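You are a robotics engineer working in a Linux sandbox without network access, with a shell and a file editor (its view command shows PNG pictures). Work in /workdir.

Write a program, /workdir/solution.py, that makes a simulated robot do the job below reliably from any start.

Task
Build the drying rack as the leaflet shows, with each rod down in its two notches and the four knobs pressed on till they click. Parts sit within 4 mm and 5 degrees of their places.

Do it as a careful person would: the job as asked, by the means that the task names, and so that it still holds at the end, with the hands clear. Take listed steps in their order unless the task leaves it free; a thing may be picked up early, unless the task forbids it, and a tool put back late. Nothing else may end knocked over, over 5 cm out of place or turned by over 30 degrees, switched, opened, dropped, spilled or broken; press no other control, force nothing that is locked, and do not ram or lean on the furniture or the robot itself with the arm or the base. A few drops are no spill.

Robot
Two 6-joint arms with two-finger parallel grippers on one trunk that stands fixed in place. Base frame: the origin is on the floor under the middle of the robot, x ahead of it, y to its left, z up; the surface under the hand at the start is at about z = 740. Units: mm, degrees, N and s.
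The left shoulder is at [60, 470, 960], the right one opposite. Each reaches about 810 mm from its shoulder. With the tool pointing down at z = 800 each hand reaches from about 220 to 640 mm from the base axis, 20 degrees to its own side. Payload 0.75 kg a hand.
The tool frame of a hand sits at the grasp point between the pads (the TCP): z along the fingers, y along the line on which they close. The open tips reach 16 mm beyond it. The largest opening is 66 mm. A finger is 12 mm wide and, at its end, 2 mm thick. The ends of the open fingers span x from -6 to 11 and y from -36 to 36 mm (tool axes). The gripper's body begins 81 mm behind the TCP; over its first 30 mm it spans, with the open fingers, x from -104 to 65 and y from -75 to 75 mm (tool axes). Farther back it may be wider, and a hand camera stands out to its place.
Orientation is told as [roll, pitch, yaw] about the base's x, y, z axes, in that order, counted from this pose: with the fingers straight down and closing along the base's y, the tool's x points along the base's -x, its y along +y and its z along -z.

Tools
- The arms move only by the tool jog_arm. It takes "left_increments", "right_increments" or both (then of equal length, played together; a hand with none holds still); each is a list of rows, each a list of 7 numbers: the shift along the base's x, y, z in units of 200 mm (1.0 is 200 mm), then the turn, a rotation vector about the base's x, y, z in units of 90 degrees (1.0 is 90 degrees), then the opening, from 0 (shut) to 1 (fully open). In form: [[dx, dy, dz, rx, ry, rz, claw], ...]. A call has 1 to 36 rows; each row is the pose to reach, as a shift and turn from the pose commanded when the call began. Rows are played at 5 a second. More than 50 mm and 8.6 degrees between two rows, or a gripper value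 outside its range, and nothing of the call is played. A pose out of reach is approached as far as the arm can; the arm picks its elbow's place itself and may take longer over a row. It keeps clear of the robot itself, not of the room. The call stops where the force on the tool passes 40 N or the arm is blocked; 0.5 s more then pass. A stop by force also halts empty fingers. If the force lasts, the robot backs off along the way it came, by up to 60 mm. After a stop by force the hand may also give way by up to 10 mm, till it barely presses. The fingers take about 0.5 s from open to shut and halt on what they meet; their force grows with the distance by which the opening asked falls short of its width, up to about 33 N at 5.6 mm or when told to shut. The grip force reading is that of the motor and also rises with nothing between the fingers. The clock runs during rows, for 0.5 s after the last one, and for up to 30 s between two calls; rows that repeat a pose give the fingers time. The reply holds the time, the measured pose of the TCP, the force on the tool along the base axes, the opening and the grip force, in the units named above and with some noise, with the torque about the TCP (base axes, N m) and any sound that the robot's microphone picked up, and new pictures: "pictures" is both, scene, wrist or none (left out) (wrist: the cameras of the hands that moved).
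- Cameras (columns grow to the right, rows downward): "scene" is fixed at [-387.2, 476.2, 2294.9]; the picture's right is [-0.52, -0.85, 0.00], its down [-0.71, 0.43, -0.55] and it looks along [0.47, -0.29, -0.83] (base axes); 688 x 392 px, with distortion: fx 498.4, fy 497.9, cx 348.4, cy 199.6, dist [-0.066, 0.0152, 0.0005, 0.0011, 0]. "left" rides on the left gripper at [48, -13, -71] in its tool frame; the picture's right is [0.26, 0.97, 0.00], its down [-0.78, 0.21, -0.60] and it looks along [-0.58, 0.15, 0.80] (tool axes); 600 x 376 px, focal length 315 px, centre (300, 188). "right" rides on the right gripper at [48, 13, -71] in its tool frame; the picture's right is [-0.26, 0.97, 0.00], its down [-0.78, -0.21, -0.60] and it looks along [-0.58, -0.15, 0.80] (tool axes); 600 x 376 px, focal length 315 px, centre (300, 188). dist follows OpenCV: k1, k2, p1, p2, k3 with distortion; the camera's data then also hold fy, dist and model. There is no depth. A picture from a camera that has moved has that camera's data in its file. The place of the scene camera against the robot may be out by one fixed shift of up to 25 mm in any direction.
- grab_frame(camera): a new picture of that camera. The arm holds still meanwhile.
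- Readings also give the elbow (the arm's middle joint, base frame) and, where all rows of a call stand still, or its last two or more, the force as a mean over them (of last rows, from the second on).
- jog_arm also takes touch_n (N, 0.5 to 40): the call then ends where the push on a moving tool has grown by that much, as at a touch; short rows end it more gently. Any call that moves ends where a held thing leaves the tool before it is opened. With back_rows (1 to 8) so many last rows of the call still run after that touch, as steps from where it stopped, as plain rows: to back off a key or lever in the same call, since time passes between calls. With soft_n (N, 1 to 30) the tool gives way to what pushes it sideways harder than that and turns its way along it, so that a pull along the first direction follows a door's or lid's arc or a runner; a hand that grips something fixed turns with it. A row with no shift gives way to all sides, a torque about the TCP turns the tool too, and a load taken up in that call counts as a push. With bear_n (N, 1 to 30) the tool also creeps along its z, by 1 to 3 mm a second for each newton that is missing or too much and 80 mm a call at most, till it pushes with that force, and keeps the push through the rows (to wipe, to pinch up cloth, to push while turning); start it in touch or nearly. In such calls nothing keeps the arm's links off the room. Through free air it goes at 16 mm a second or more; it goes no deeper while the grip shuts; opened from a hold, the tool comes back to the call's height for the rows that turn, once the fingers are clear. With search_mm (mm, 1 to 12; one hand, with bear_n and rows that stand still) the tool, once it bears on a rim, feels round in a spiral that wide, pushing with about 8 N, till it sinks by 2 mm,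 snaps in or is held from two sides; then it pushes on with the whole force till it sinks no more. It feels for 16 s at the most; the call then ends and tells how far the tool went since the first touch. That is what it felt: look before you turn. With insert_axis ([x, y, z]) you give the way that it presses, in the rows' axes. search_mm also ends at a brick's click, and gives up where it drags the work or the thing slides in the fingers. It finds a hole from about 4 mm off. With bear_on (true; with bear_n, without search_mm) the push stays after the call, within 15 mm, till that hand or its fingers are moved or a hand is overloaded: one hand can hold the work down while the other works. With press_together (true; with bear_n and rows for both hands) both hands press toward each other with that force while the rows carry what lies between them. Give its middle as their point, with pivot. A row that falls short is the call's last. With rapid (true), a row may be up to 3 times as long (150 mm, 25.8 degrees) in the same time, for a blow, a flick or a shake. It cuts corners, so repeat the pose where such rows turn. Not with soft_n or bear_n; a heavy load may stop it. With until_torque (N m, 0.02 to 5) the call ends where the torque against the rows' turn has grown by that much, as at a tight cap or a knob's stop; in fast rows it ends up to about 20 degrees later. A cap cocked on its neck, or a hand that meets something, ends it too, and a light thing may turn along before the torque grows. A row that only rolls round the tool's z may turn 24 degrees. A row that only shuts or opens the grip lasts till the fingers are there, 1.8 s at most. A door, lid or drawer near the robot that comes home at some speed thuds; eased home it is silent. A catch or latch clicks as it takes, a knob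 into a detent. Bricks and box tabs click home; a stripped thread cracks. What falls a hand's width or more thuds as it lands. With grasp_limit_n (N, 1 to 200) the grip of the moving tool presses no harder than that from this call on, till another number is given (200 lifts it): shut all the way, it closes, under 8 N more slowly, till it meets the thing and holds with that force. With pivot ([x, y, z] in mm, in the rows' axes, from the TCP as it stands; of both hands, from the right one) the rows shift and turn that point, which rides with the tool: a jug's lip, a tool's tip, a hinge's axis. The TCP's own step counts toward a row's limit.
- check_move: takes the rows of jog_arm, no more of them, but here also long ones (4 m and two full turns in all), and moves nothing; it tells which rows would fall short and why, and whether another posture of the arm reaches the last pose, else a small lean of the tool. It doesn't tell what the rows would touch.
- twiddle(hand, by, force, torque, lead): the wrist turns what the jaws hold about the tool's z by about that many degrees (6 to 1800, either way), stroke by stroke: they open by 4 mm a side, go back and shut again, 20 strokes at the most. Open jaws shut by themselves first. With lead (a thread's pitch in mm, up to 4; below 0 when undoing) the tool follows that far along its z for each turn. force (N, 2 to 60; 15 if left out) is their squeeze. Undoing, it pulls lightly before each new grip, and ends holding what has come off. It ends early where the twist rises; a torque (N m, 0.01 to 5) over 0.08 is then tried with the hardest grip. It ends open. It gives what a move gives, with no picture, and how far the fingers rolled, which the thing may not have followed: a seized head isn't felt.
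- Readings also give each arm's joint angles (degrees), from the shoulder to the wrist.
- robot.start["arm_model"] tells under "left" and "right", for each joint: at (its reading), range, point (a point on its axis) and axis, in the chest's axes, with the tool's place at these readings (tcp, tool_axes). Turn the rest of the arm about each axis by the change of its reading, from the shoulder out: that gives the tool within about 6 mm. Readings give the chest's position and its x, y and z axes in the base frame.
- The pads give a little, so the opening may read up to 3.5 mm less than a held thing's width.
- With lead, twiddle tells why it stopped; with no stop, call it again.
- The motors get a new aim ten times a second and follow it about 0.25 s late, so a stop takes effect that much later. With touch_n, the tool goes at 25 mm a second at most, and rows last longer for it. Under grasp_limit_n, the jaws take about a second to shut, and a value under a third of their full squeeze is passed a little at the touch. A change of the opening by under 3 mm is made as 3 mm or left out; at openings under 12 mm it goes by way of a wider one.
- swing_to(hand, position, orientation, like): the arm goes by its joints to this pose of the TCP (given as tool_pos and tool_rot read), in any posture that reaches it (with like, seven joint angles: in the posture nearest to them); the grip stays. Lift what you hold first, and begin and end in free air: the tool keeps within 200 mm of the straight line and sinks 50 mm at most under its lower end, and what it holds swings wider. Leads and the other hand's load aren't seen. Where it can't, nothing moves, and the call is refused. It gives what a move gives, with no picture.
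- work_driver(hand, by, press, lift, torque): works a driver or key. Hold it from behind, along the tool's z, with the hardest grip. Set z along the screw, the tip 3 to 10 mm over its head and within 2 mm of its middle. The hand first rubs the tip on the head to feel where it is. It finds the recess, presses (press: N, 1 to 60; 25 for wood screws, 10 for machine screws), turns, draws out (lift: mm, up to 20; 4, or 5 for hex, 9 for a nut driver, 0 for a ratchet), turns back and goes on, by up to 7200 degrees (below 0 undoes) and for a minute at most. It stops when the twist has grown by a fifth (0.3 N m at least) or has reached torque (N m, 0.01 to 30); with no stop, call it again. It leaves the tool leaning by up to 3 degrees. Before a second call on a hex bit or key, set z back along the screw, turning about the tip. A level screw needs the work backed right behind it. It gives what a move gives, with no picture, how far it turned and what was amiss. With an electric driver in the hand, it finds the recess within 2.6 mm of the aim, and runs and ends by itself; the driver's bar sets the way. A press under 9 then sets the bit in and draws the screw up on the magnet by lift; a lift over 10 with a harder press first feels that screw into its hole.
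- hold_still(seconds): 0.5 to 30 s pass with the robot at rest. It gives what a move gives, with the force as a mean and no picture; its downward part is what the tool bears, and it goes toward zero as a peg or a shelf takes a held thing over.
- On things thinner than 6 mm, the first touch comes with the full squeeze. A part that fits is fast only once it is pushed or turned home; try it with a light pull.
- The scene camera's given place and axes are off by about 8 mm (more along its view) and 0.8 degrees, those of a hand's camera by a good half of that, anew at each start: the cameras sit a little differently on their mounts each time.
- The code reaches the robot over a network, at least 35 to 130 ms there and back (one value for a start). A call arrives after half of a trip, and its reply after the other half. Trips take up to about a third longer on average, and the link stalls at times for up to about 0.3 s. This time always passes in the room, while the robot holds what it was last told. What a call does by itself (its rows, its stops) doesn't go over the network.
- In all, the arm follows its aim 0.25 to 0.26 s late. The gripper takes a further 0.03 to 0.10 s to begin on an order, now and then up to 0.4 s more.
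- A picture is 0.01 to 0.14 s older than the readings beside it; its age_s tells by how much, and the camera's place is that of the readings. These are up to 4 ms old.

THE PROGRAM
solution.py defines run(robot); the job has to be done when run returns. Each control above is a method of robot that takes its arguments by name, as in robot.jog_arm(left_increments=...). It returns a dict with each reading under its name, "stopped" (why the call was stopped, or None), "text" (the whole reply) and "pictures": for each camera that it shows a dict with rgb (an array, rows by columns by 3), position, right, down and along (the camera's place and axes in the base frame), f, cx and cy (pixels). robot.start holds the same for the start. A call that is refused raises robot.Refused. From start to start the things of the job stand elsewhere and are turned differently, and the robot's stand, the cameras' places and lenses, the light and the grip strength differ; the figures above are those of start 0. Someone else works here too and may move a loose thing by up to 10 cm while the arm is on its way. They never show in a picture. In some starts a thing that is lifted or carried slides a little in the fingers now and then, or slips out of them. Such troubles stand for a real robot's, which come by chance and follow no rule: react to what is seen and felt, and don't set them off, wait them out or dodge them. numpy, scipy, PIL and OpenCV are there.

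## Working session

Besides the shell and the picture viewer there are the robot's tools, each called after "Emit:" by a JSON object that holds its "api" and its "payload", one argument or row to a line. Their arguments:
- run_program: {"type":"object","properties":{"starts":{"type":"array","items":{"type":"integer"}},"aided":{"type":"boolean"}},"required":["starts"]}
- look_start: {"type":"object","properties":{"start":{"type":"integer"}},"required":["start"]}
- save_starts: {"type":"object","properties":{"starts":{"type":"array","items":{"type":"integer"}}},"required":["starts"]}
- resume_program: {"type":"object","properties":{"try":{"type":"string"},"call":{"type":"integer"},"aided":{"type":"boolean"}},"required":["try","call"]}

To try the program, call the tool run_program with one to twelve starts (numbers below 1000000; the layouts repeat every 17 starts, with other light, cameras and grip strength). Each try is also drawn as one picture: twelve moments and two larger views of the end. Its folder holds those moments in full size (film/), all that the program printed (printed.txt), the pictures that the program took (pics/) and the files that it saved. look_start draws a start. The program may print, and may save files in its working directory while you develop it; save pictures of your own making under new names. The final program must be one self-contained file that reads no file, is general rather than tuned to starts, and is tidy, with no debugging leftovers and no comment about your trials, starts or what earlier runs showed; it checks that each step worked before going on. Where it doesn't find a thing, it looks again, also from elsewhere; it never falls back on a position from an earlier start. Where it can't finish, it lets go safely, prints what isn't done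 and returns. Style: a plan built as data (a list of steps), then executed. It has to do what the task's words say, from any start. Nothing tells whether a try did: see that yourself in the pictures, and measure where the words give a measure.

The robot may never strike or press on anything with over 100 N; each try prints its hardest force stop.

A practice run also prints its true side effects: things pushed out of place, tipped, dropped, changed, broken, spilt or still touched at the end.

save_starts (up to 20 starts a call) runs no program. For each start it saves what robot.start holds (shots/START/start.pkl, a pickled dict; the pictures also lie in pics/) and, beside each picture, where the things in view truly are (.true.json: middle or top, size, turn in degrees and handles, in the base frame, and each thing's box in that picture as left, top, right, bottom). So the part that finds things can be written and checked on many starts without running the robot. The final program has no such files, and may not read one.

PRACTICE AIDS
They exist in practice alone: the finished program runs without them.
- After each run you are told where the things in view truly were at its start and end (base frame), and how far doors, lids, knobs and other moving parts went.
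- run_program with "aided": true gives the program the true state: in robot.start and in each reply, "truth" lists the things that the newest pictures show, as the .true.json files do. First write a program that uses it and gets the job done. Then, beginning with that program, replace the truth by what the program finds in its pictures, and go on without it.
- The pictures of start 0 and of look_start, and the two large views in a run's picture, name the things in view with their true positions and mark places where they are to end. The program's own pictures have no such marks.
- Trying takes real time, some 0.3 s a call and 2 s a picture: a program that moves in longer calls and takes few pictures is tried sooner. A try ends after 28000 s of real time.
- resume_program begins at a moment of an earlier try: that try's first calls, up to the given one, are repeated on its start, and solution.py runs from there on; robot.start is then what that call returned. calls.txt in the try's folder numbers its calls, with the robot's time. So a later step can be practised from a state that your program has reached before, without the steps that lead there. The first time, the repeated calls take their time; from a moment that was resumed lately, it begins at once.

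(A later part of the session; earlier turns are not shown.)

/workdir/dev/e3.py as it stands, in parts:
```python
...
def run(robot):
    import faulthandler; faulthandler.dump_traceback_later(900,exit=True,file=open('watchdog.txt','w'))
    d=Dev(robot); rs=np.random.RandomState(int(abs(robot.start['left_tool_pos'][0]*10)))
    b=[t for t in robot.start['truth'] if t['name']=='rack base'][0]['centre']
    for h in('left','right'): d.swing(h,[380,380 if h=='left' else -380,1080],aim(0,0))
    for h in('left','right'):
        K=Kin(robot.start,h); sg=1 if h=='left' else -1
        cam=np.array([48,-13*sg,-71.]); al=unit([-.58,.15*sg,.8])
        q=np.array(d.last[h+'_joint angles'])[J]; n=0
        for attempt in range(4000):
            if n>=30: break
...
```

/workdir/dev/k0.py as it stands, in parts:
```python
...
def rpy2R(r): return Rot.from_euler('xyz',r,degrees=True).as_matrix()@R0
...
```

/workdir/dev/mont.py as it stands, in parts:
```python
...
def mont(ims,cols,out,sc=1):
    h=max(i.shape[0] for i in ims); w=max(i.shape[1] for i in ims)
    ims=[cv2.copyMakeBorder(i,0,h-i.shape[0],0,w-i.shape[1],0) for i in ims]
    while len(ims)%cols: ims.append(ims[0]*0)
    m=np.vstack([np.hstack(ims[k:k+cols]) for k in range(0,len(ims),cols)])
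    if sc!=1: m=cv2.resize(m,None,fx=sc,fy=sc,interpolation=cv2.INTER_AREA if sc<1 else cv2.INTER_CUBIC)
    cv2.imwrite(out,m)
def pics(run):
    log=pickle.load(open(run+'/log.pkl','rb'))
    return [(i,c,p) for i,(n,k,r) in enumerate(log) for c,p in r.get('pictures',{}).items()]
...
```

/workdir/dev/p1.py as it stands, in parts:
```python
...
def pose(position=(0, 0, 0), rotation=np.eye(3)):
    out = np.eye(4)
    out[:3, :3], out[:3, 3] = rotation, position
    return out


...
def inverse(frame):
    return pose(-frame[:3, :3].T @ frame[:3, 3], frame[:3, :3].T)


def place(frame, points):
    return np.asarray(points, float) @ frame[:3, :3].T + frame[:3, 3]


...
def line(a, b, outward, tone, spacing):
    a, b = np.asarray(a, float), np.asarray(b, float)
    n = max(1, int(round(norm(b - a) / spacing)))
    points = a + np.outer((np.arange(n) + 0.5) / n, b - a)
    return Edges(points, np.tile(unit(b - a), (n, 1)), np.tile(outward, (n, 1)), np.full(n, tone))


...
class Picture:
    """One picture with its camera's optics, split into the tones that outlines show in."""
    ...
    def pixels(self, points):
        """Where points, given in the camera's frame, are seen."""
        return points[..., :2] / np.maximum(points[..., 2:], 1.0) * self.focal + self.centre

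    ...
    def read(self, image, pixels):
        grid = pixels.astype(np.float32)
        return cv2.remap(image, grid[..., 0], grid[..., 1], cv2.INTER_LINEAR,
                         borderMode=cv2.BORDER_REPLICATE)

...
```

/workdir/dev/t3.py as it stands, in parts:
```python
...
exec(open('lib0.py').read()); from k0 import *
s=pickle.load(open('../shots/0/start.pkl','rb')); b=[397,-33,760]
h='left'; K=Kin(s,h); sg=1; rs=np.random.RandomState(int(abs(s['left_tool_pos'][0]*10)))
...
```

```bash
cd /workdir; cat dev/p1.py
```

```text
"""Builds the drying rack: posts, rails, knobs and rods, in the leaflet's order.

The joints' readings are some degrees off, so one filter estimates both arms' errors and
the poses of all parts from their outlines in the hand cameras. One hand fits a part
while the other watches it from the side.
"""
import itertools
from collections import namedtuple

import cv2
import numpy as np
from scipy.spatial.transform import Rotation

HANDS = ("left", "right")
OTHER = {"left": "right", "right": "left"}
SIDE = {"left": 1, "right": -1}
X, Y, Z = np.eye(3)
TABLE = 740.0


# ---------------------------------------------------------------- geometry (mm, degrees)

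def unit(v):
    v = np.asarray(v, float)
    return v / (np.linalg.norm(v, axis=-1, keepdims=True) + 1e-12)


def norm(v):
    return float(np.linalg.norm(v))


def turn(vector):
    """The rotation matrix of a rotation vector."""
    return cv2.Rodrigues(np.radians(np.asarray(vector, float)))[0]


def turn_of(rotation):
    return np.degrees(Rotation.from_matrix(rotation).as_rotvec())


def angle(a, b):
    return float(np.degrees(np.arctan2(norm(np.cross(a, b)), np.dot(a, b))))


def turn_between(a, b):
    return unit(np.cross(a, b)) * angle(a, b)


def heading(degrees):
    return np.array([np.cos(np.radians(degrees)), np.sin(np.radians(degrees)), 0.0])


def bearing(v):
    return float(np.degrees(np.arctan2(v[1], v[0])))


def pose(position=(0, 0, 0), rotation=np.eye(3)):
    out = np.eye(4)
    out[:3, :3], out[:3, 3] = rotation, position
    return out


def upright(axis, position=(0, 0, 0)):
    """A pose whose z is this axis."""
    z = unit(axis)
    y = unit(np.cross(z, X if abs(z[0]) < 0.8 else Y))
    return pose(position, np.column_stack([np.cross(y, z), y, z]))


def inverse(frame):
    return pose(-frame[:3, :3].T @ frame[:3, 3], frame[:3, :3].T)


def place(frame, points):
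    return np.asarray(points, float) @ frame[:3, :3].T + frame[:3, 3]


def nudge(frame, step):
    """The frame shifted by step[:3] and turned about its own origin by step[3:]."""
    return pose(frame[:3, 3] + step[:3], turn(step[3:]) @ frame[:3, :3])


def shifted(frame, shift):
    return pose(frame[:3, 3] + shift, frame[:3, :3])


def swung(frame, vector, centre):
    rotation = turn(vector)
    return pose(centre + rotation @ (frame[:3, 3] - centre), rotation @ frame[:3, :3])


def step_to(start, end):
    return np.r_[end[:3, 3] - start[:3, 3], turn_of(end[:3, :3] @ start[:3, :3].T)]


def lever(arm):
    """Carries a small step of a frame over to a point that lies this far from it."""
    out = np.eye(6)
    out[:3, 3:] = np.radians([[0, arm[2], -arm[1]], [-arm[2], 0, arm[0]], [arm[1], -arm[0], 0]])
    return out


def in_axes(frame):
    """Carries a small step from a frame's axes over to those of its parent."""
    return np.kron(np.eye(2), frame[:3, :3])


def orthonormal(rotation):
    u, _, v = np.linalg.svd(rotation)
    return u @ v


# ---------------------------------------------------------------- the parts' shapes

WOOD, TEAL, WHITE, LIGHT, DARK = range(5)
Edges = namedtuple("Edges", "point along outward tone")
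Solid = namedtuple("Solid", "low high round tone")


def joined(pieces):
    if not pieces:
        return Edges(np.zeros((0, 3)), np.zeros((0, 3)), np.zeros((0, 3)), np.zeros(0, int))
    return Edges(*map(np.concatenate, zip(*pieces)))


def line(a, b, outward, tone, spacing):
    a, b = np.asarray(a, float), np.asarray(b, float)
    n = max(1, int(round(norm(b - a) / spacing)))
    points = a + np.outer((np.arange(n) + 0.5) / n, b - a)
    return Edges(points, np.tile(unit(b - a), (n, 1)), np.tile(outward, (n, 1)), np.full(n, tone))


def ring(radius, spacing):
    n = max(12, int(2 * np.pi * radius / spacing))
    at = np.arange(n) * 2 * np.pi / n
    radial = np.column_stack([np.cos(at), np.sin(at), np.zeros(n)])
    return radial, np.cross(Z, radial)


def lathe_outline(profile, tone, centre, eye, spacing):
    """The outline, seen from eye, of a profile of (radius, height) spun about z."""
    seen_from = eye - centre
    off_axis = max(norm(seen_from[:2]), 1e-6)
    normals = [unit([z1 - z0, r0 - r1]) for (r0, z0), (r1, z1) in zip(profile, profile[1:])]
    pieces = []
    for (r0, z0), (r1, z1) in zip(profile, profile[1:]):
        if z1 - z0 > 1.5:
            cosine = (r0 + (r1 - r0) / (z1 - z0) * (seen_from[2] - z0)) / off_axis
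            for side in (-1, 1) if abs(cosine) < 1 else ():
                out = heading(bearing(seen_from) + side * np.degrees(np.arccos(cosine)))
                pieces.append(line(centre + out * r0 + Z * z0, centre + out * r1 + Z * z1,
                                   out, tone, spacing))
    for (r, z), below, above in zip(profile[1:], normals, normals[1:]):
        if below[0] * above[1] - below[1] * above[0] > 0:
            radial, along = ring(r, spacing / 2)
            sight = np.column_stack([radial @ seen_from - r, np.full(len(radial), seen_from[2] - z)])
            rim = (sight @ below > 0) != (sight @ above > 0)
            mean = below + above
            pieces.append(Edges((centre + radial * r + Z * z)[rim], along[rim],
                                (radial * mean[0] + Z * mean[1])[rim], np.full(rim.sum(), tone)))
    return pieces


def prism_outline(profile, half_width, tone, eye, spacing, creases=False):
    """The outline of an anticlockwise profile of (x, z) drawn out along y."""
    corners = [np.array([x, 0.0, z]) for x, z in profile]
    ends = list(zip(corners, corners[1:] + corners[:1]))
    normals = [unit(np.cross(Y, b - a)) for a, b in ends]
    facing = [n @ (eye - a) > 0 for n, (a, _) in zip(normals, ends)]
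    pieces = []
    for i, (a, b) in enumerate(ends):
        for side in (-1, 1):
            shift = side * half_width * Y
            if facing[i] != (side * eye[1] > half_width):
                pieces.append(line(a + shift, b + shift, normals[i] + side * Y, tone, spacing))
            elif creases and facing[i] and normals[i][2] > 0.99 and norm(b - a) > 10:
                pieces.append(line(a + shift, b + shift, side * Y, LIGHT, spacing))
        convex = np.cross(normals[i], normals[i - 1])[1] > 0
        if convex and facing[i] != facing[i - 1]:
            pieces.append(line(a - half_width * Y, a + half_width * Y,
                               normals[i] + normals[i - 1], tone, spacing / 2))
    return pieces


def cylinder(radius, z0, z1, tone, x=0.0, y=0.0):
    return Solid(np.array([x - radius, y - radius, z0]), np.array([x + radius, y + radius, z1]),
                 True, tone)


def box(low, high, tone):
    return Solid(np.array(low, float), np.array(high, float), False, tone)


def entry(solid, eye, rays):
    """How far along each ray the solid begins, in ray lengths; infinite for a miss."""
    rays = np.where(np.abs(rays) < 1e-9, 1e-9, rays)
    a, b = (solid.low - eye) / rays, (solid.high - eye) / rays
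    near, far = np.minimum(a, b).max(1), np.maximum(a, b).min(1)
    if solid.round:
        off = eye[:2] - (solid.low + solid.high)[:2] / 2
        square = (rays[:, :2] ** 2).sum(1)
        middle = -(rays[:, :2] @ off) / square
        half = middle ** 2 - (off @ off - ((solid.high - solid.low)[0] / 2) ** 2) / square
        root = np.sqrt(np.maximum(half, 0))
        near, far = np.maximum(near, middle - root), np.minimum(far, middle + root)
        far = np.where(half > 0, far, -np.inf)
    return np.where((near < far) & (far > 0), near, np.inf)


def distance(solid, points):
    off = np.abs(points - (solid.low + solid.high) / 2)
    half = (solid.high - solid.low) / 2
    if solid.round:
        off = np.column_stack([np.hypot(off[:, 0], off[:, 1]), off[:, 2]])
        half = half[1:]
    off = off - half
    return np.linalg.norm(np.maximum(off, 0), axis=1) + np.minimum(off.max(1), 0)


class Turned:
    """A round part; its z is its axis and its origin its middle."""
    round = True

    def __init__(self, name, tone, profile, solids):
        self.name, self.tone, self.profile = name, tone, profile
        self.solids = [cylinder(*s, tone) for s in solids]
        self.radius = max(r for r, _ in profile)
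        self.length = profile[-1][1] - profile[0][1]
        self.axis = Z

    def outline(self, eye, spacing):
        return joined(lathe_outline(self.profile, self.tone, np.zeros(3), eye, spacing))


class Rail:
    """Its x runs along it, its z points out of the notches, its origin is its middle."""
    name, tone, round, radius, length, axis = "rail", WOOD, False, 10.0, 208.0, X
    NOTCHES = (-64.0, -32.0, 0.0, 32.0, 64.0)
    HOLES = (-90.0, 90.0)
    NOTCH = ((6.4, 10), (4.4, 8), (4.4, 4), (2.2, 1.1), (-2.2, 1.1), (-4.4, 4), (-4.4, 8), (-6.4, 10))

    def __init__(self):
        notches = [(at + x, z) for at in self.NOTCHES[::-1] for x, z in self.NOTCH]
        self.profile = [(-104, -10), (104, -10), (104, 10)] + notches + [(-104, 10)]
        walls = [-104] + [at + x for at in self.NOTCHES for x in (-4.8, 4.8)] + [104]
        self.solids = [box((-104, -10, -10), (104, 10, 1), WOOD)]
        self.solids += [box((a, -10, 1), (b, 10, 10), WOOD) for a, b in zip(walls[::2], walls[1::2])]

    def outline(self, eye, spacing):
        pieces = prism_outline(self.profile, 10.0, WOOD, eye, spacing, creases=True)
        if abs(eye[2]) > 10 + 0.25 * norm(eye):
            radial, along = ring(4.9, spacing / 2)
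            for at in self.HOLES:
                centre = X * at + Z * 10 * np.sign(eye[2])
                pieces.append(Edges(centre + 4.9 * radial, along, -radial, np.full(len(radial), LIGHT)))
        return joined(pieces)


class Base:
    """Its origin lies on the table under its middle, its y runs along its long side."""
    name, tone, round, radius, length, axis = "base", WOOD, False, 108.0, 300.0, Y
    TOP, RIM = 18.1, 40.0
    SOCKETS = [np.array([x, y, 0.0]) for x in (-90, 90) for y in (-130, 130)]
    SOCKET = [(0, 17.5), (13, 17.5), (13, 39), (12, 40), (0, 40)]

    def __init__(self):
        self.solids = [box((-107.5, -149.5, 0), (107.5, 149.5, 17), WOOD)]
        self.solids += [cylinder(13, 18, 39.5, TEAL, *at[:2]) for at in self.SOCKETS]

    def outline(self, eye, spacing):
        pieces = []
        for a, b, tray, board in ((X, Y, (85.3, 105.3), (108, 150)), (Y, X, (105.3, 85.3), (150, 108))):
            for side in (-1, 1):
                middle = side * a * tray[0] + Z * self.TOP
                pieces.append(line(middle - b * tray[1], middle + b * tray[1], side * a, WHITE, spacing))
                if side * eye @ a < board[0]:
                    middle = side * a * (board[0] - 0.3) + Z * (self.TOP - 1.4)
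                    half = b * (board[1] - 5)
                    pieces.append(line(middle - half, middle + half, side * a + Z, WOOD, 2 * spacing))
        for at in self.SOCKETS:
            pieces += lathe_outline(self.SOCKET, TEAL, at, eye, spacing)
        return joined(pieces)


BASE, RAIL = Base(), Rail()
POST = Turned("post", WOOD,
              [(0, -95), (7, -95), (8, -94), (8, 65), (4.45, 65), (4.45, 92), (2.5, 95), (0, 95)],
              [(8, -95, 65), (4.4, 65, 93.5)])
ROD = Turned("rod", LIGHT,
             [(0, -142), (3.2, -142), (4, -141.2), (4, -119), (5, -119), (6, -118), (6, 118),
              (5, 119), (4, 119), (4, 141.2), (3.2, 142), (0, 142)],
             [(6, -118.5, 118.5), (4, -141.5, 141.5)])
KNOB = Turned("knob", TEAL, [(0, -10.5), (11, -10.5), (11, 6.5), (8.5, 10.5), (0, 10.5)],
              [(11, -10.5, 6.5), (8.5, 6.5, 10.5)])


def finger_point(corner, side, gap):
    return np.array([corner[0], side * (gap / 2 + corner[1]), corner[2]])


# A finger's corners as (x, y beyond its pad, z) in the tool's frame.
TIP_FRONT, TIP_OUTER, TIP_BACK = (7.7, 0, 16), (7.7, 2, 16), (-2.1, 0, 16)
ROOT_BACK, ROOT_OUTER = (-18.4, 4.5, -30), (16.0, 19.8, -25)
FINGER_HULLS = ([TIP_FRONT, TIP_OUTER, TIP_BACK, (19, 26, -39), (19, 5, -39), (-28, 7, -56), (-28, 34, -56)],
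                [(19, 26, -39), (19, 5, -39), (24.5, 5, -44), (24.5, 28, -44), (22, 7, -58),
                 (22, 36, -58), (-28, 7, -56), (-28, 34, -56)])


def finger_outline(gap, eye):
    pieces = []
    for side in (-1, 1):
        front, outer, back, root, root_outer = (
            finger_point(c, side, gap) for c in (TIP_FRONT, TIP_OUTER, TIP_BACK, ROOT_BACK, ROOT_OUTER))
        pieces.append(line(outer, root_outer, np.array([0.3, side, 0.6]), DARK, 2.0))
        if side * eye[1] < gap / 2 - 6:
            pieces.append(line(back, root, -side * Y, DARK, 2.0))
            pieces.append(line(front - X, back + X, -side * Y, DARK, 1.0))
    return joined(pieces)


# ---------------------------------------------------------------- pictures

class Picture:
    """One picture with its camera's optics, split into the tones that outlines show in."""

    def __init__(self, shot):
        self.frame = pose(shot["position"], orthonormal(np.column_stack(
            [shot["right"], shot["down"], shot["along"]])))
        self.focal = np.array([shot["f"], shot.get("fy", shot["f"])])
        self.centre = np.array([shot["cx"] - 0.5, shot["cy"] - 1.0])
        self.rgb = np.asarray(shot["rgb"])
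        if shot.get("dist") is not None:
            optics = pose()[:3, :3]
            optics[0, 0], optics[1, 1], optics[:2, 2] = *self.focal, self.centre
            self.rgb = cv2.undistort(self.rgb, optics, np.asarray(shot["dist"], float))
        self.size = np.array(self.rgb.shape[1::-1])
        colour = self.rgb.astype(np.float32)
        sample = colour[::4, ::4].reshape(-1, 3)
        grey = sample[(np.ptp(sample, axis=1) < 0.22 * sample.max(1)) & (sample.max(1) > 60)]
        if len(grey) > 300:
            colour /= np.median(grey / grey.mean(1, keepdims=True), axis=0)
        red, green, blue = cv2.split(colour)
        light = (red + green + blue) / 3
        self.tones = [red - blue, green - red, blue - 0.5 * red, light, -light]
        red, green, blue = cv2.split(cv2.GaussianBlur(colour, (0, 0), 1.0))
        self.light = (red + green + blue) / 3
        wood = np.minimum((red - blue) / (self.light + 25) - 0.2, 2 * (green / (red + 5) - 0.56))
        self.wood = np.clip(wood / 0.08, -1, 1)
        self.teal = np.clip(((green - red) / (self.light + 25) - 0.15) / 0.06, -1, 1)
        self.free = np.ones(self.rgb.shape[:2], np.uint8)

    def pixels(self, points):
        """Where points, given in the camera's frame, are seen."""
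        return points[..., :2] / np.maximum(points[..., 2:], 1.0) * self.focal + self.centre

    def rays(self, pixels):
        flat = (np.asarray(pixels, float) - self.centre) / self.focal
        return unit(np.concatenate([flat, np.ones_like(flat[..., :1])], axis=-1))

    def read(self, image, pixels):
        grid = pixels.astype(np.float32)
        return cv2.remap(image, grid[..., 0], grid[..., 1], cv2.INTER_LINEAR,
                         borderMode=cv2.BORDER_REPLICATE)

    def inside(self, pixels, border=4):
        return ((pixels > border) & (pixels < self.size - 1 - border)).all(-1)

    def shows(self, pixels):
        at = np.clip(pixels, 0, self.size - 1).astype(int)
        return self.inside(pixels) & (self.free[at[..., 1], at[..., 0]] > 0)

    def cover(self, hulls, margin):
        """Marks what these convex things, given in the camera's frame, hide."""
        for hull in hulls:
            hull = hull[hull[:, 2] > 0.5]
            if len(hull) > 2:
                shape = cv2.convexHull(np.clip(self.pixels(hull), -2e4, 2e4).astype(np.int32))
                cv2.fillConvexPoly(self.free, shape, 0)
                cv2.polylines(self.free, [shape], True, 0, int(2 * margin + 1))

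    def find_edges(self, pixels, normals, tones, reach):
        """For each pixel, how far along its normal its tone drops off, and by how much."""
        steps = np.arange(-np.ceil(reach.max()) - 2, np.ceil(reach.max()) + 2.1, 0.5)
        across = normals[:, ::-1] * [-1, 1]
        profile = np.zeros((len(pixels), len(steps)))
        for tone in np.unique(tones):
            rows = tones == tone
            grid = pixels[rows, None] + steps[:, None] * normals[rows, None]
            profile[rows] = sum(self.read(self.tones[tone], grid + k * across[rows, None])
                                for k in (-1, 0, 1)) / 3
        drop = (profile[:, :-4] + profile[:, 1:-3] - profile[:, 3:-1] - profile[:, 4:]) / 2
        steps = steps[3:-3]
        before, here, after = drop[:, :-2], drop[:, 1:-1], drop[:, 2:]
        peaks = (here >= before) & (here > after) & (np.abs(steps) <= reach[:, None])
        merit = peaks * np.sqrt(np.maximum(here, 0)) * np.exp(-0.5 * (steps / reach[:, None]) ** 2)
        best = np.arange(len(pixels)), merit.argmax(1)
        a, b, c = before[best], here[best], after[best]
        found = merit[best] > 0
        return steps[best[1]] + found * 0.25 * (a - c) / np.minimum(a - 2 * b + c, -1e-6), b * found
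```

```bash
cd /workdir; cat dev/c1.py; cat dev/k0.py; cat dev/lib0.py; cat dev/c2.py; cat dev/mont.py
```

```text
# per-view camera pose against the base, for the study of the arms' errors
import pickle,sys
from p1 import *
from k0 import rpy2R,J
np.set_printoptions(suppress=True,linewidth=200,precision=2)
g=lambda a,b,n:np.linspace(a,b,n)
tray=[(x,y,18) for x in(-78,-40,0,40,78) for y in(-98,-50,0,50,98)]
wood=[(s*97,y,18) for s in(-1,1) for y in g(-100,100,9)]+[(x,s*y,18) for s in(-1,1) for y in(112,143) for x in g(-60,60,5)]
outs=[(s*122,y,9) for s in(-1,1) for y in g(-130,130,7)]+[(x,s*164,9) for s in(-1,1) for x in g(-90,90,5)]
teal=[at+[a,b,38] for at in BASE.SOCKETS for a,b in((10,0),(-10,0),(0,10),(0,-10))]
PW=np.array(tray+wood+outs,float); WW=np.r_[-np.ones(len(tray)),1.5*np.ones(len(wood)),-.7*np.ones(len(outs))]; PT=np.array(teal)
def coarse(pic,cam,B,sd):
    rs=np.random.RandomState(0); mu=np.zeros(6); C=np.diag(sd**2)
    for it in range(5):
        wood=cv2.GaussianBlur(pic.wood,(0,0),5-it); teal=cv2.GaussianBlur(pic.teal,(0,0),5-it)
        d=rs.multivariate_normal(mu,C,800); R=Rotation.from_rotvec(np.radians(d[:,3:])).as_matrix()@cam[:3,:3]; sc=-.5*((d/sd)**2).sum(1)
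        for P,im,w in((PW,wood,WW),(PT,teal,np.ones(len(PT)))):
            uv=pic.pixels((place(B,P)[None]-(cam[:3,3]+d[:,:3])[:,None])@R); sc+=((pic.read(im,uv)*pic.shows(uv))*w).sum(1)
        e=d[np.argsort(-sc)[:50]]; mu=e.mean(0); C=np.cov(e.T)*1.3
    return nudge(cam,mu)
def refine(pic,cam,B,sd):
    c0=cam
    for reach in(14,9,6,4,2.5,2,2):
        eye=(inverse(B)@cam)[:3,3]; E=BASE.outline(eye,norm(eye)/55); rel=inverse(cam)@B
        ray=E.point-eye; n=unit(np.cross(ray,E.along)); n*=np.sign((n*E.outward).sum(1))[:,None]; ok=np.ones(len(n),bool)
        for s in BASE.solids:
            t=entry(s,eye,ray+.8*n); ok&=(t>.98)&~(np.isfinite(t)&(E.tone==s.tone))
        P=place(rel,E.point); uv=pic.pixels(P); nc=n@rel[:3,:3].T; ni=unit(nc[:,:2]); ok&=pic.shows(uv)&(P[:,2]>20)
        if ok.sum()<30: return None
        P,uv,nc,ni=P[ok],uv[ok],nc[ok],ni[ok]; d,st=pic.find_edges(uv,ni,E.tone[ok],np.full(len(uv),float(reach)))
        gw=(nc*(pic.focal[0]/P[:,2]/np.linalg.norm(nc[:,:2],axis=1))[:,None])@cam[:3,:3].T
        Jm=np.c_[-gw,-np.radians(np.cross(P@cam[:3,:3].T,gw)),E.tone[ok]==WHITE,E.tone[ok]==TEAL,E.tone[ok]==WOOD]; x=np.zeros(9); pr=np.diag(np.r_[1/sd**2,10,10,10])
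        for k in range(3):
            w=(st>8)/(1+((d-Jm@x)/max(.4,reach/5))**2)**2/.3**2; H=Jm.T@(Jm*w[:,None]); x=np.linalg.solve(H+pr,Jm.T@(w*d))
        cam=nudge(cam,x[:6])
    r=d-Jm@x; return cam,np.linalg.inv(H+pr)[:6,:6],((abs(r)<1)&(st>8)).mean(),len(r),x[6:]
if __name__=='__main__':
  out={}
  for st in(0,7,26):
    log=pickle.load(open(f'../runs/007_start{st}/log.pkl','rb')); t=[t for t in log[0][2]['truth'] if t['name']=='rack base'][0]
    B=pose(t['centre'][:2]+[740],turn([0,0,t['yaw']+90]))
    for h in HANDS:
        L=[];Ms=[]
        for i,(n,k,r) in enumerate(log):
            if i and h in r.get('pictures',{}):
                rr=log[i-1][2]; pic=Picture(r['pictures'][h]); tool=pose(rr[h+'_tool_pos'],rpy2R(rr[h+'_tool_rot'])); M=inverse(tool)@pic.frame; Ms.append(M)
                pic.cover([place(inverse(M),[finger_point(c,s,rr[h+'_finger_gap']) for c in hull]) for hull in FINGER_HULLS for s in(-1,1)],22)
                sd=np.array([7,7,7,2.5,2.5,2.5]); res=refine(pic,coarse(pic,pic.frame,B,sd),B,sd*2)
                if res and res[2]>.75: L.append(dict(i=i,q=np.array(rr[h+'_joint angles'])[J],tool=tool,given=pic.frame,cam=res[0],cov=res[1],frac=res[2],n=res[3],bias=res[4],prev=log[i-1][0]))
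        Ms=np.array(Ms); print(st,h,len(L),'of',len(Ms),'mount',Ms[:,:3,3].mean(0),Ms[:,:3,3].std(0),'frac',np.mean([l['frac'] for l in L]).round(2),'sd',np.median([np.sqrt(np.diag(l['cov'])) for l in L],0),'bias',np.median([l['bias'] for l in L],0))
        out[st,h]=(L,{k:v for k,v in log[0][2].items() if k!='pictures'},B)
  pickle.dump(out,open('cal.pkl','wb'))
from v0 import *
R0=np.diag([-1.,1.,-1.])
def rpy2R(r): return Rot.from_euler('xyz',r,degrees=True).as_matrix()@R0
J=[0,1,3,4,5,6]
class Kin:
    def __init__(s,start,h):
        m=start['arm_model'][h]; c=np.array([0,0,960.])
        s.q0=np.array(m['at'])[J]; s.pt=np.array(m['point'])[J]+c; a=np.array(m['axis'])[J]; s.ax=a/np.linalg.norm(a,axis=1)[:,None]
        u,_,v=np.linalg.svd(np.array(m['tool_axes']).T); s.T0=T_(u@v,np.array(m['tcp'])+c)
    def fk(s,q):
        T=np.eye(4); P=[];A=[]
        for i in range(6):
            P.append(ap(T,s.pt[i])); A.append(T[:3,:3]@s.ax[i])
            R=rv(s.ax[i]*(q[i]-s.q0[i])); T=T@T_(R,s.pt[i]-R@s.pt[i])
        T=T@s.T0; P=np.array(P); A=np.array(A)
        return T,np.r_[np.radians(np.cross(A,T[:3,3]-P)).T,A.T],P,A
    def ik(s,Tg,q):
        q=np.array(q,float)
        for _ in range(10):
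            T,Jm,_,_=s.fk(q); q+=np.linalg.solve(Jm,np.r_[Tg[:3,3]-T[:3,3],logR(Tg[:3,:3]@T[:3,:3].T)])
        return q
LIM=np.array([[-175,175],[-104,70],[2,178],[-175,175],[-105,126],[-175,175.]])
def ik_all(h,T):
    sg=1 if h=='right' else -1; S=np.array([60,-470*sg,960.]); W=T[:3,3]-199.8*T[:3,2]-S
    az=np.degrees(np.arctan2(W[1],W[0])); r=np.hypot(W[0],W[1]); D=np.linalg.norm(W); L1=np.hypot(59.55,300); L2=300
    if D>L1+L2-1: return []
    a=np.degrees(np.arccos((L1**2+D**2-L2**2)/(2*L1*D))); e=np.degrees(np.arccos((D**2-L1**2-L2**2)/(2*L1*L2))); b=np.degrees(np.arctan2(59.55,300))
    q2=np.degrees(np.arctan2(r,W[2]))-a-b; q3=e+b
    M=(rv([0,0,az])@rv([0,q2+q3,0])).T@T[:3,:3]
    out=[]
    for s in(1,-1):
        q5=s*np.degrees(np.arccos(np.clip(M[2,2],-1,1))); q4=np.degrees(np.arctan2(s*M[1,2],s*M[0,2])); q6=np.degrees(np.arctan2(s*M[2,1],-s*M[2,0]))
        q=np.array([sg*az,q2,q3,sg*q4,q5,sg*q6])
        if (q>LIM[:,0]+3).all() and (q<LIM[:,1]-3).all(): out.append(q)
    return out
import numpy as np, pickle, os, cv2
from scipy.spatial.transform import Rotation as Rot
R0=np.diag([-1.,1.,-1.])
def rpy2R(r): return Rot.from_euler('xyz',r,degrees=True).as_matrix()@R0
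def R2rpy(R): return Rot.from_matrix(R@R0).as_euler('xyz',degrees=True)
def rv(v): return Rot.from_rotvec(np.radians(v)).as_matrix()
def logR(R): return np.degrees(Rot.from_matrix(R).as_rotvec())
def unit(v): v=np.asarray(v,float); return v/np.linalg.norm(v)
def aim(az,tilt,flip=False):
    R=rv([0,0,az])@rv([0,-tilt,0])@R0
    return R@rv([0,0,180]) if flip else R
class Dev:
    def __init__(s,robot):
        s.r=robot; s.last=robot.start; s.log=[]; s.n=0
        s.cmd={h:s.pose(h) for h in('left','right')}
        s.open={'left':1.,'right':1.}
        s.log.append(('start',{},robot.start))
    def call(s,name,**k):
        r=getattr(s.r,name)(**k); s.n+=1
        if 'time_s' in r: s.last=r
        s.log.append((name,k,r)); return r
    def pose(s,h): return np.array(s.last[h+'_tool_pos']),rpy2R(s.last[h+'_tool_rot'])
    def swing(s,h,p,R,**k):
        try:
            r=s.call('swing_to',hand=h,position=[float(x) for x in p],orientation=[float(x) for x in R2rpy(R)],**k)
            s.cmd[h]=(np.array(p,float),R); return r
        except s.r.Refused as e: print('refused',h,p,e)
    def jog(s,h,p,R=None,op=None,step=30,hold=0,**k):
        p0,Rc=s.cmd[h]; R=Rc if R is None else R
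        if op is not None: s.open[h]=op
        d=np.array(p,float)-p0; w=logR(R@Rc.T)
        n=int(max(1,np.ceil(np.linalg.norm(d)/step),np.ceil(np.linalg.norm(w)/8)))
        rows=[[*map(float,d*i/n/200),*map(float,w*i/n/90),s.open[h]] for i in range(1,n+1)]
        rows+=[rows[-1]]*hold
        k.setdefault('pictures','none')
        r=s.call('jog_arm',**{h+'_increments':rows},**k)
        s.cmd[h]=(np.array(p,float),R)
        if r['stopped']: print('stopped',r['stopped'])
        return r
    def snap(s,c):
        r=s.call('grab_frame',camera=c); return r['pictures'][c]
    def save(s):
        pickle.dump(s.log,open('log.pkl','wb'))
import pickle
from p1 import *
from k0 import Kin
np.set_printoptions(suppress=True,linewidth=220,precision=2)
D=pickle.load(open('cal.pkl','rb'))
def torques(K,q):
    T,Jm,P,A=K.fk(q); W=T[:3,3]-200*T[:3,2]
    ms=[(1,(P[1]+P[2])/2,.8),(2,(P[2]+P[4])/2,.75),(5,T[:3,3]-125*T[:3,2]-12*T[:3,0],.8)]
    return np.array([sum(m*9.81e-3*A[j]@np.cross(c-P[j],-Z) for k,c,m in ms if k>=j) for j in range(6)])
for key,(L,s,B) in D.items():
    h=key[1]; K=Kin(s,h); M0=inverse(L[0]['tool'])@L[0]['given']
    Ms=[inverse(l['tool'])@l['given'] for l in L]; M0=pose(np.mean([m[:3,3] for m in Ms],0),orthonormal(np.mean([m[:3,:3] for m in Ms],0)))
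    for l in L: l['qt']=K.ik(l['tool'],l['q']); l['qc']=K.ik(l['given']@inverse(M0),l['q']); l['tau']=torques(K,l['q'])
    print(key,'qt-q',np.std([l['qt']-l['q'] for l in L],0),'qc-q',np.std([l['qc']-l['q'] for l in L],0),'mount rot sd',np.std([step_to(M0,m)[3:] for m in Ms],0))
    for src in('qt','qc'):
      for name,feat in(('off',lambda l:[]),('off+flex',lambda l:[l['tau']]),('off+flex+play',lambda l:[l['tau'],np.tanh(l['tau']/.05)]),('+sin',lambda l:[l['tau'],np.tanh(l['tau']/.05),np.sin(np.radians(l['q'])),np.cos(np.radians(l['q']))])):
        nf=1+len(feat(L[0])); x=np.zeros(6*nf+9)
        for it in range(3):
            H=np.diag(np.r_[np.full(6*nf,1/2**2),np.full(3,1/25),np.full(3,4),1,1,4]); g=-H@x; R=[]
            for l in L:
                F=np.hstack([np.diag(f) for f in [np.ones(6)]+feat(l)]); T,Jm,_,_=K.fk(l[src]+F@x[:6*nf]); cam=T@nudge(M0,x[6*nf:6*nf+6])
                db=np.r_[x[-3:-1],0,0,0,x[-1]]; meas=nudge(B,db)@inverse(B)@l['cam']
                A=np.c_[lever(cam[:3,3]-T[:3,3])@Jm@F,in_axes(T),-lever(cam[:3,3]-B[:3,3])[:,[0,1,5]]]; r=step_to(cam,meas)
                W=np.linalg.inv(l['cov']*4+np.diag([.5,.5,.5,.1,.1,.1])**2); H=H+A.T@W@A; g=g+A.T@W@r; R.append(r); l['r']=r; l['rq']=np.linalg.solve(lever(cam[:3,3]-T[:3,3])@Jm,r)
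            x+=np.linalg.solve(H,g)
        if src=='qt' or name=='off+flex+play': print('  ',src,name,'rms',np.sqrt(np.mean(np.square(R),0)),'joint',np.sqrt(np.mean(np.square([l['rq'] for l in L]),0)))
        if name=='off+flex+play' and src=='qt': print('      ',x[:6],x[6:12],x[12:18],x[18:])
import sys,cv2,numpy as np,pickle
def mont(ims,cols,out,sc=1):
    h=max(i.shape[0] for i in ims); w=max(i.shape[1] for i in ims)
    ims=[cv2.copyMakeBorder(i,0,h-i.shape[0],0,w-i.shape[1],0) for i in ims]
    while len(ims)%cols: ims.append(ims[0]*0)
    m=np.vstack([np.hstack(ims[k:k+cols]) for k in range(0,len(ims),cols)])
    if sc!=1: m=cv2.resize(m,None,fx=sc,fy=sc,interpolation=cv2.INTER_AREA if sc<1 else cv2.INTER_CUBIC)
    cv2.imwrite(out,m)
def pics(run):
    log=pickle.load(open(run+'/log.pkl','rb'))
    return [(i,c,p) for i,(n,k,r) in enumerate(log) for c,p in r.get('pictures',{}).items()]
if __name__=='__main__':
    run=sys.argv[1]; sel=[int(x) for x in sys.argv[2].split(',')]; cols=int(sys.argv[3]); sc=float(sys.argv[4]) if len(sys.argv)>4 else 1
    ims=[]
    for i,c,p in pics(run):
        if i in sel:
            im=p['rgb'][:,:,::-1].copy()
            if c!='scene': im=im[::-1,::-1].copy() if p['down'][2]>0 else im
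            cv2.putText(im,f'{i}{c[0]}',(5,20),0,.7,(0,255,255),2); ims.append(im)
    mont(ims,cols,'/workdir/pics/m.png',sc)
```

```bash
cd /workdir; cat dev/e4.py; python3 - <<'E'
import sys; sys.path.insert(0,'dev')
from mont import pics
print([(i,c) for i,c,p in pics('runs/008_start0')])
print([(i,c) for i,c,p in pics('runs/004_start0')])
E
cat dev/v0.py | head -40
```

```text
import sys; sys.path.insert(0,'/workdir/dev')
from k0 import *
def run(robot):
    import faulthandler; faulthandler.dump_traceback_later(600,exit=True,file=open('watchdog.txt','w'))
    d=Dev(robot)
    d.swing('left',[380,330,1080],aim(0,0))
    d.swing('right',[380,-330,1080],aim(0,0))
    d.swing('left',[400,200,1050],aim(-45,0))
    d.swing('right',[400,-150,1120],aim(90,70)); d.call('hold_still',seconds=.5); d.snap('right')
    for az in(0,45,90,-90):
        d.swing('left',[400,200,1050],aim(az,0)); d.call('hold_still',seconds=.5); d.snap('right')
    d.swing('left',[400,200,1050],aim(0,0))
    d.swing('right',[400,-300,1080],aim(0,0))
    d.swing('right',[400,-150,1050],aim(140,30)); d.call('hold_still',seconds=.5); d.snap('right')
    d.swing('right',[400,-300,1080],aim(0,0))
    # press the shut fingers on the table
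    d.swing('right',[420,-520,850],aim(0,0)); d.jog('right',[420,-520,775],op=0,hold=3)
    for z in list(range(765,715,-5))+list(range(720,790,10)):
        r=d.jog('right',[420,-520,z],hold=1); print(z,r['right_tool_pos'],r['right_tool_rot'],r['right_contact_force'])
        if r['stopped']: break
    d.jog('right',[420,-520,780])
    r=d.jog('right',[420,-520,740],touch_n=4); print([l for l in r['text'].split('\n') if not l.startswith(('left','chest','right_j','right_e'))])
    r=d.call('jog_arm',right_increments=[[0,0,0,0,0,0,0]]*15,bear_n=15,pictures='none'); print([l for l in r['text'].split('\n') if not l.startswith(('left','chest','right_j','right_e'))])
    r=d.call('hold_still',seconds=1); print(r['right_tool_pos'],r['right_contact_force'])
    r=d.call('jog_arm',right_increments=[[0,0,.2,0,0,0,0]]*2,pictures='none'); print(r['right_tool_pos'],r['right_contact_force'])
    d.save(); faulthandler.cancel_dump_traceback_later()
[(0, 'scene'), (0, 'right'), (0, 'left'), (6, 'right'), (9, 'right'), (12, 'right'), (15, 'right'), (18, 'right'), (23, 'right')]
[(0, 'scene'), (0, 'right'), (0, 'left'), (3, 'right'), (6, 'right'), (9, 'right'), (12, 'right'), (15, 'right'), (18, 'right'), (21, 'right'), (24, 'right'), (27, 'right'), (30, 'left'), (33, 'left'), (36, 'left'), (39, 'left'), (42, 'left'), (45, 'left'), (48, 'left'), (51, 'left'), (52, 'scene')]
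import numpy as np, cv2, pickle
from scipy.spatial.transform import Rotation as Rot
from scipy.optimize import least_squares
from scipy.ndimage import map_coordinates
def T_(R=np.eye(3),p=(0,0,0)):
    T=np.eye(4); T[:3,:3]=R; T[:3,3]=p; return T
def inv(T): return T_(T[:3,:3].T,-T[:3,:3].T@T[:3,3])
def rv(v): return Rot.from_rotvec(np.radians(v)).as_matrix()
def logR(R): return np.degrees(Rot.from_matrix(R).as_rotvec())
def ex(x): return T_(rv(x[3:6]),x[:3])
def lg(T): return np.r_[T[:3,3],logR(T[:3,:3])]
def ap(T,P): return P@T[:3,:3].T+T[:3,3]
def camT(p):
    R=np.c_[p['right'],p['down'],p['along']]; u,s,v=np.linalg.svd(R); return T_(u@v,p['position'])
F=315.3; C=np.array([299.5,187.5])
def proj(Pc): return Pc[:,:2]/Pc[:,2:]*F+C
def feats(rgb):
    f=rgb.astype(np.float32); R,G,B=f[...,0],f[...,1],f[...,2]
    return dict(wood=R-B,teal=G-R,white=B,dark=-(R+G+B)/3,grey=(R+G+B)/3)
def search(img,uv,n,reach):
    s=np.arange(-reach-2,reach+2.01,.5); t=np.c_[-n[:,1],n[:,0]]
    pr=0
    for k in(-1,0,1):
        q=uv[:,None]+s[None,:,None]*n[:,None]+k*t[:,None]
        pr=pr+map_coordinates(img,[q[...,1],q[...,0]],order=1,mode='nearest')/3
    g=(pr[:,:-4]+pr[:,1:-3]-pr[:,3:-1]-pr[:,4:])/2; s=s[2:-2]
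    i=np.argmax(g[:,1:-1]*np.exp(-.5*(s[1:-1]/reach)**2),1)+1; r=np.arange(len(g))
    a,b,c=g[r,i-1],g[r,i],g[r,i+1]
    ok=(b>=a)&(b>=c)
    return s[i]+.25*(a-c)/np.minimum(a-2*b+c,-1e-6),b*ok
def seg(a,b,o,n):
    a,b=np.array(a,float),np.array(b,float); t=(np.arange(n)+.5)/n
    return a+t[:,None]*(b-a),np.tile((b-a)/np.linalg.norm(b-a),(n,1)),np.tile(np.array(o,float),(n,1))
def circ(c,r,ph,sg=1):
    e=np.c_[np.cos(ph),np.sin(ph),0*ph]
    return np.array(c)+r*e,np.c_[-e[:,1],e[:,0],0*ph],sg*e
def gen(c,r0,z0,r1,z1,eye,n):
    e=eye-c; k=(r1-r0)/(z1-z0); a=np.arccos(np.clip((r0+k*(e[2]-z0))/np.hypot(e[0],e[1]),-1,1)); out=[]
    for s in(-1,1):
        ph=np.arctan2(e[1],e[0])+s*a; u=np.array([np.cos(ph),np.sin(ph),0])
```

View /workdir/start0/pics/000_scene.png

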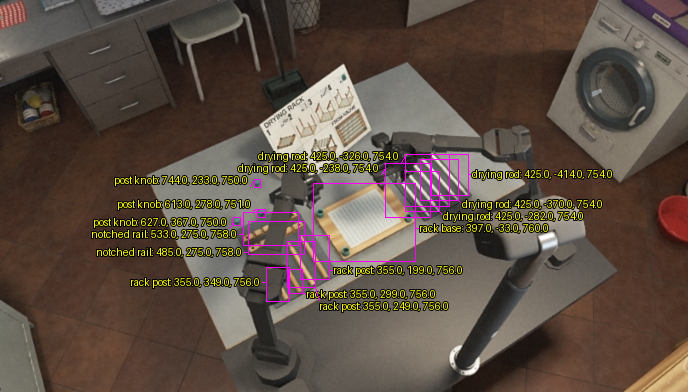

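```bash
cd /workdir; python3 dev/mont.py runs/008_start0 6,9,12,15,18,23 2; cp pics/m.png pics/m1.png; python3 dev/mont.py runs/004_start0 9,18,24,30,33,36,39,42 2
```

```text
(no output)
```

View /workdir/pics/m1.png

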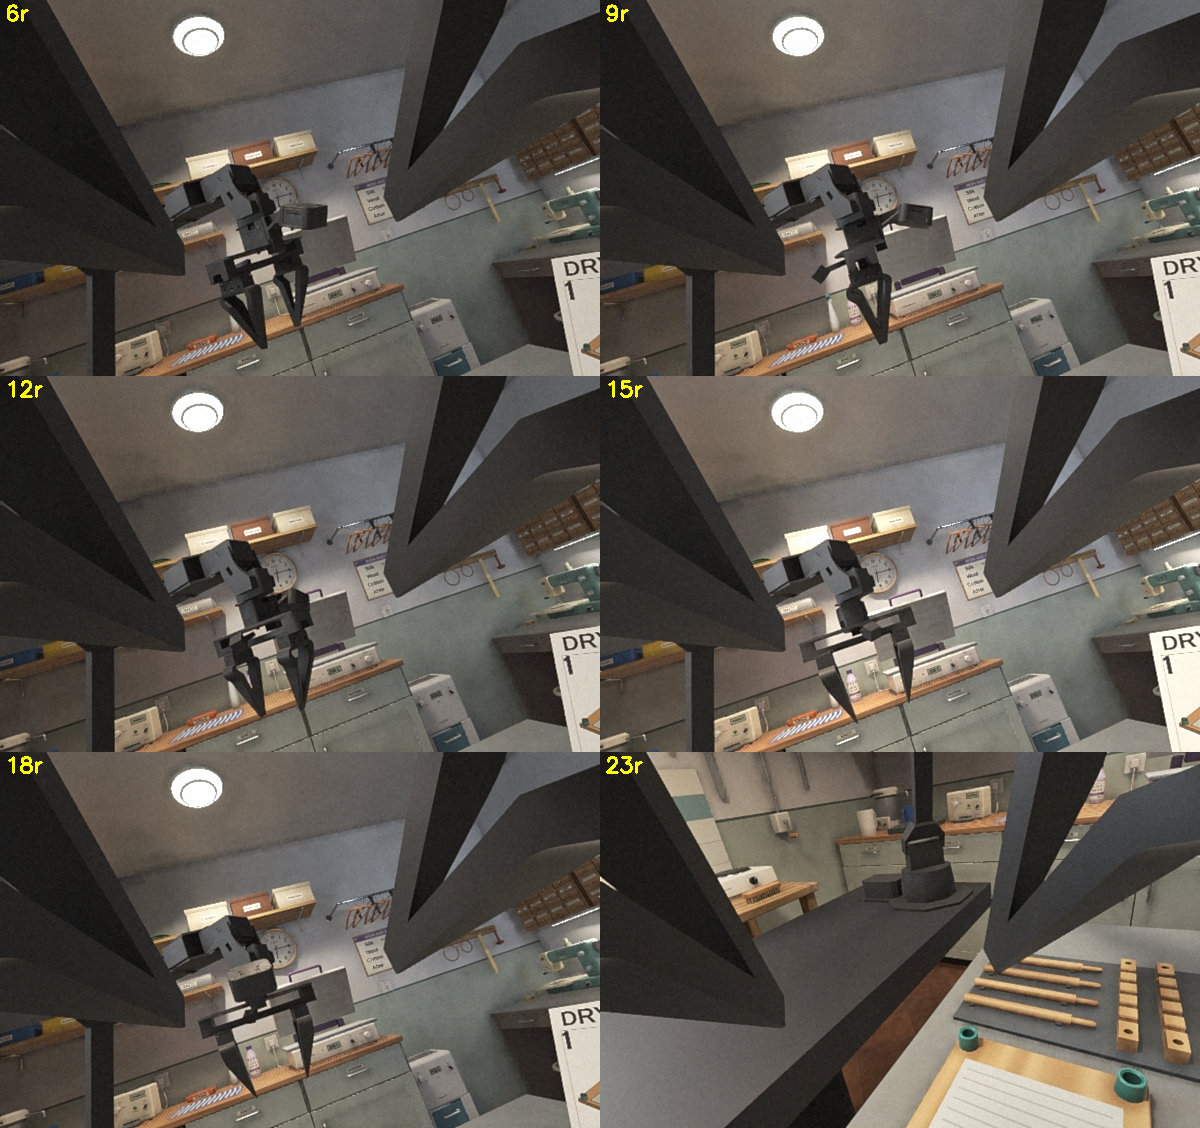

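View /workdir/pics/m.png

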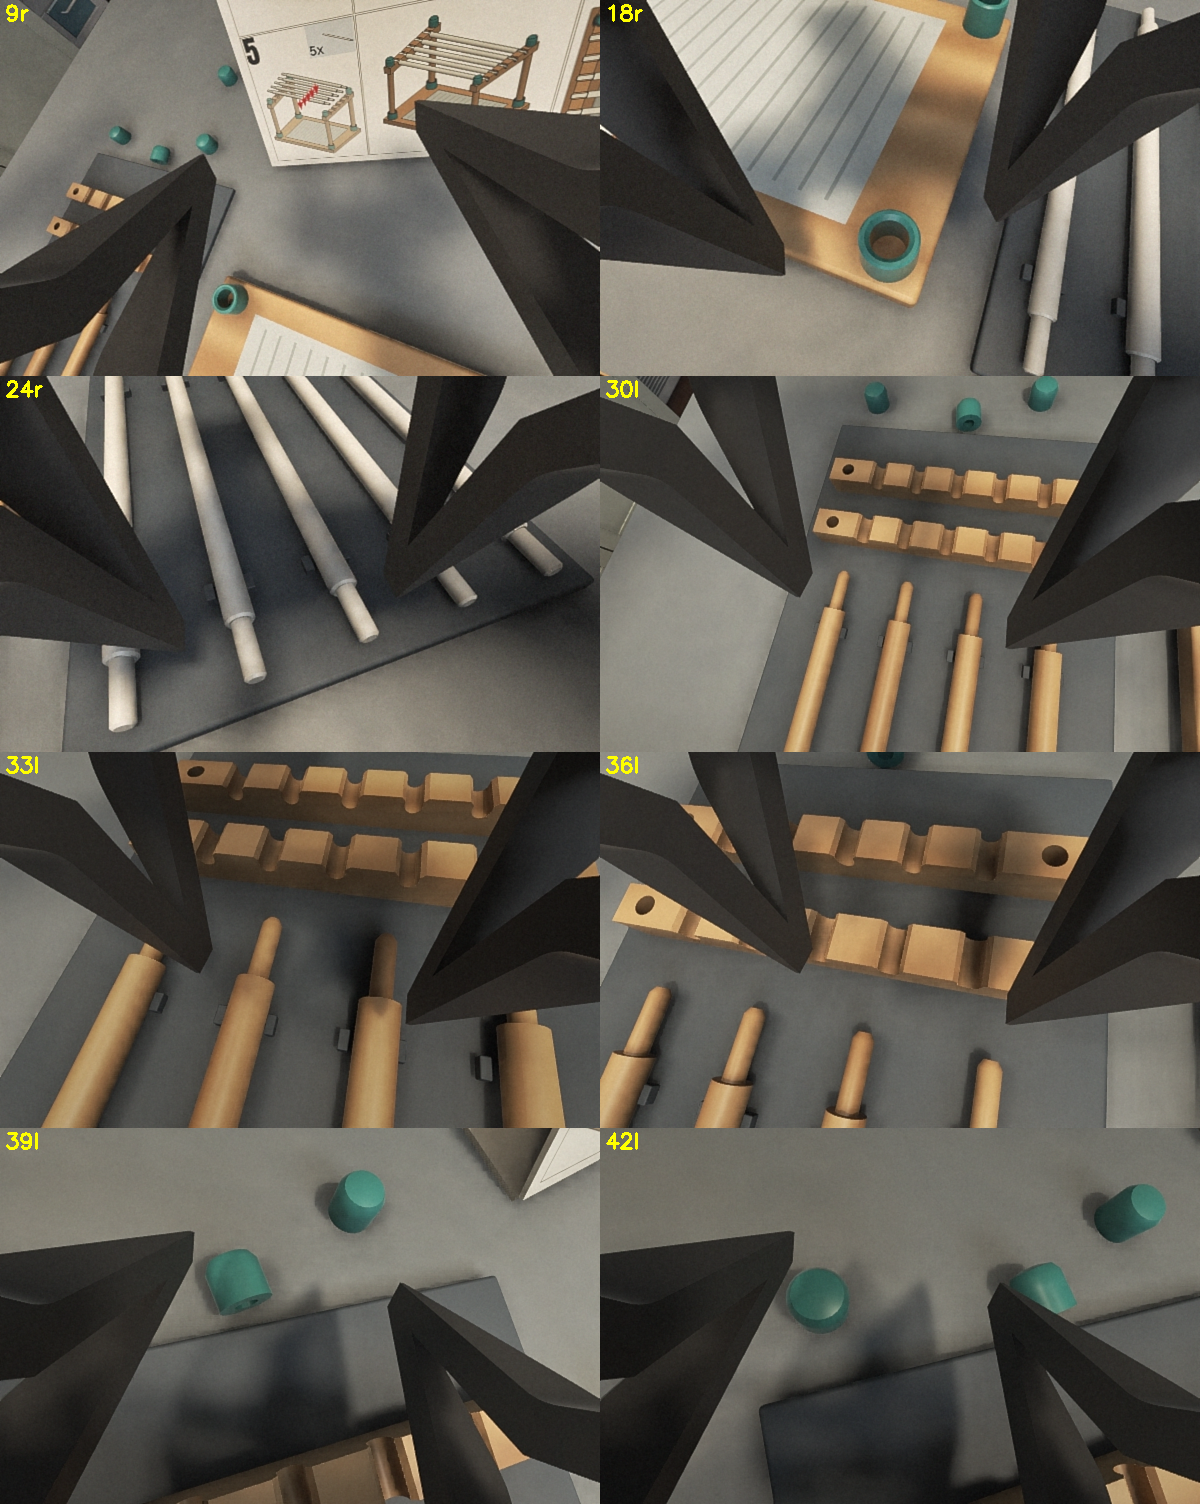

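```bash
cd /workdir/dev; cat > h1.py <<'E'
import pickle
from p1 import *
from k0 import rpy2R
log=pickle.load(open('../runs/008_start0/log.pkl','rb'))
ims=[]
for i,ax in((9,0),(15,1)):
    pic=Picture(log[i][2]['pictures']['right']); rr=log[i-1][2]; tool=pose(rr['left_tool_pos'],rpy2R(rr['left_tool_rot']))
    u,v=np.meshgrid(np.arange(-160,160,.5),np.arange(-300,50,.5)); P=np.zeros(u.shape+(3,)); P[...,ax]=u; P[...,2]=v
    uv=pic.pixels(place(inverse(pic.frame)@tool,P)); im=pic.read(pic.rgb,uv)[:,:,::-1].astype(np.float32); im=(255*(im/255)**.55).astype(np.uint8).copy()
    for a in range(-160,160,20): cv2.line(im,(2*(a+160),0),(2*(a+160),700),(0,255,255) if a==0 else (200,120,0),1); cv2.putText(im,str(a),(2*(a+160)+1,12),0,.35,(0,0,255),1)
    for a in range(-300,50,20): cv2.line(im,(0,2*(a+300)),(640,2*(a+300)),(0,255,255) if a==0 else (200,120,0),1); cv2.putText(im,str(a),(2,2*(a+300)-2),0,.35,(0,0,255),1)
    ims.append(im); print((inverse(tool)@pic.frame)[:3,3])
cv2.imwrite('../pics/m.png',np.hstack(ims))
# platform / table in the scene picture
s=pickle.load(open('../shots/0/start.pkl','rb')); pic=Picture(s['pictures']['scene']); ims=[]
for z in(740,833):
    x,y=np.meshgrid(np.arange(1100,-300,-2.5),np.arange(900,-900,-2.5),indexing='ij'); P=np.stack([x,y,0*x+z],-1)
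    im=pic.read(pic.rgb,pic.pixels(place(inverse(pic.frame),P)))[:,:,::-1].copy()
    for a in range(-200,1100,200): cv2.line(im,(0,int((1100-a)/2.5)),(720,int((1100-a)/2.5)),(0,200,200),1); cv2.putText(im,str(a),(2,int((1100-a)/2.5)-2),0,.4,(0,255,0),1)
    for a in range(-800,900,200): cv2.line(im,(int((900-a)/2.5),0),(int((900-a)/2.5),560),(0,200,200),1); cv2.putText(im,str(a),(int((900-a)/2.5)+2,12),0,.4,(0,255,0),1)
    ims.append(im)
cv2.imwrite('../pics/m1.png',np.hstack(ims))
ims=[]
for st in range(1,17):
    s=pickle.load(open(f'../shots/{st}/start.pkl','rb')); ims.append(s['pictures']['scene']['rgb'][30:370,130:580,::-1])
from mont import mont; mont(ims,4,'../pics/m2.png',.85)
E
python3 h1.py
```

```text
[  10.22698616 -433.34332503  -56.36054828]
[432.99306634  12.26134495 -55.608308  ]
```

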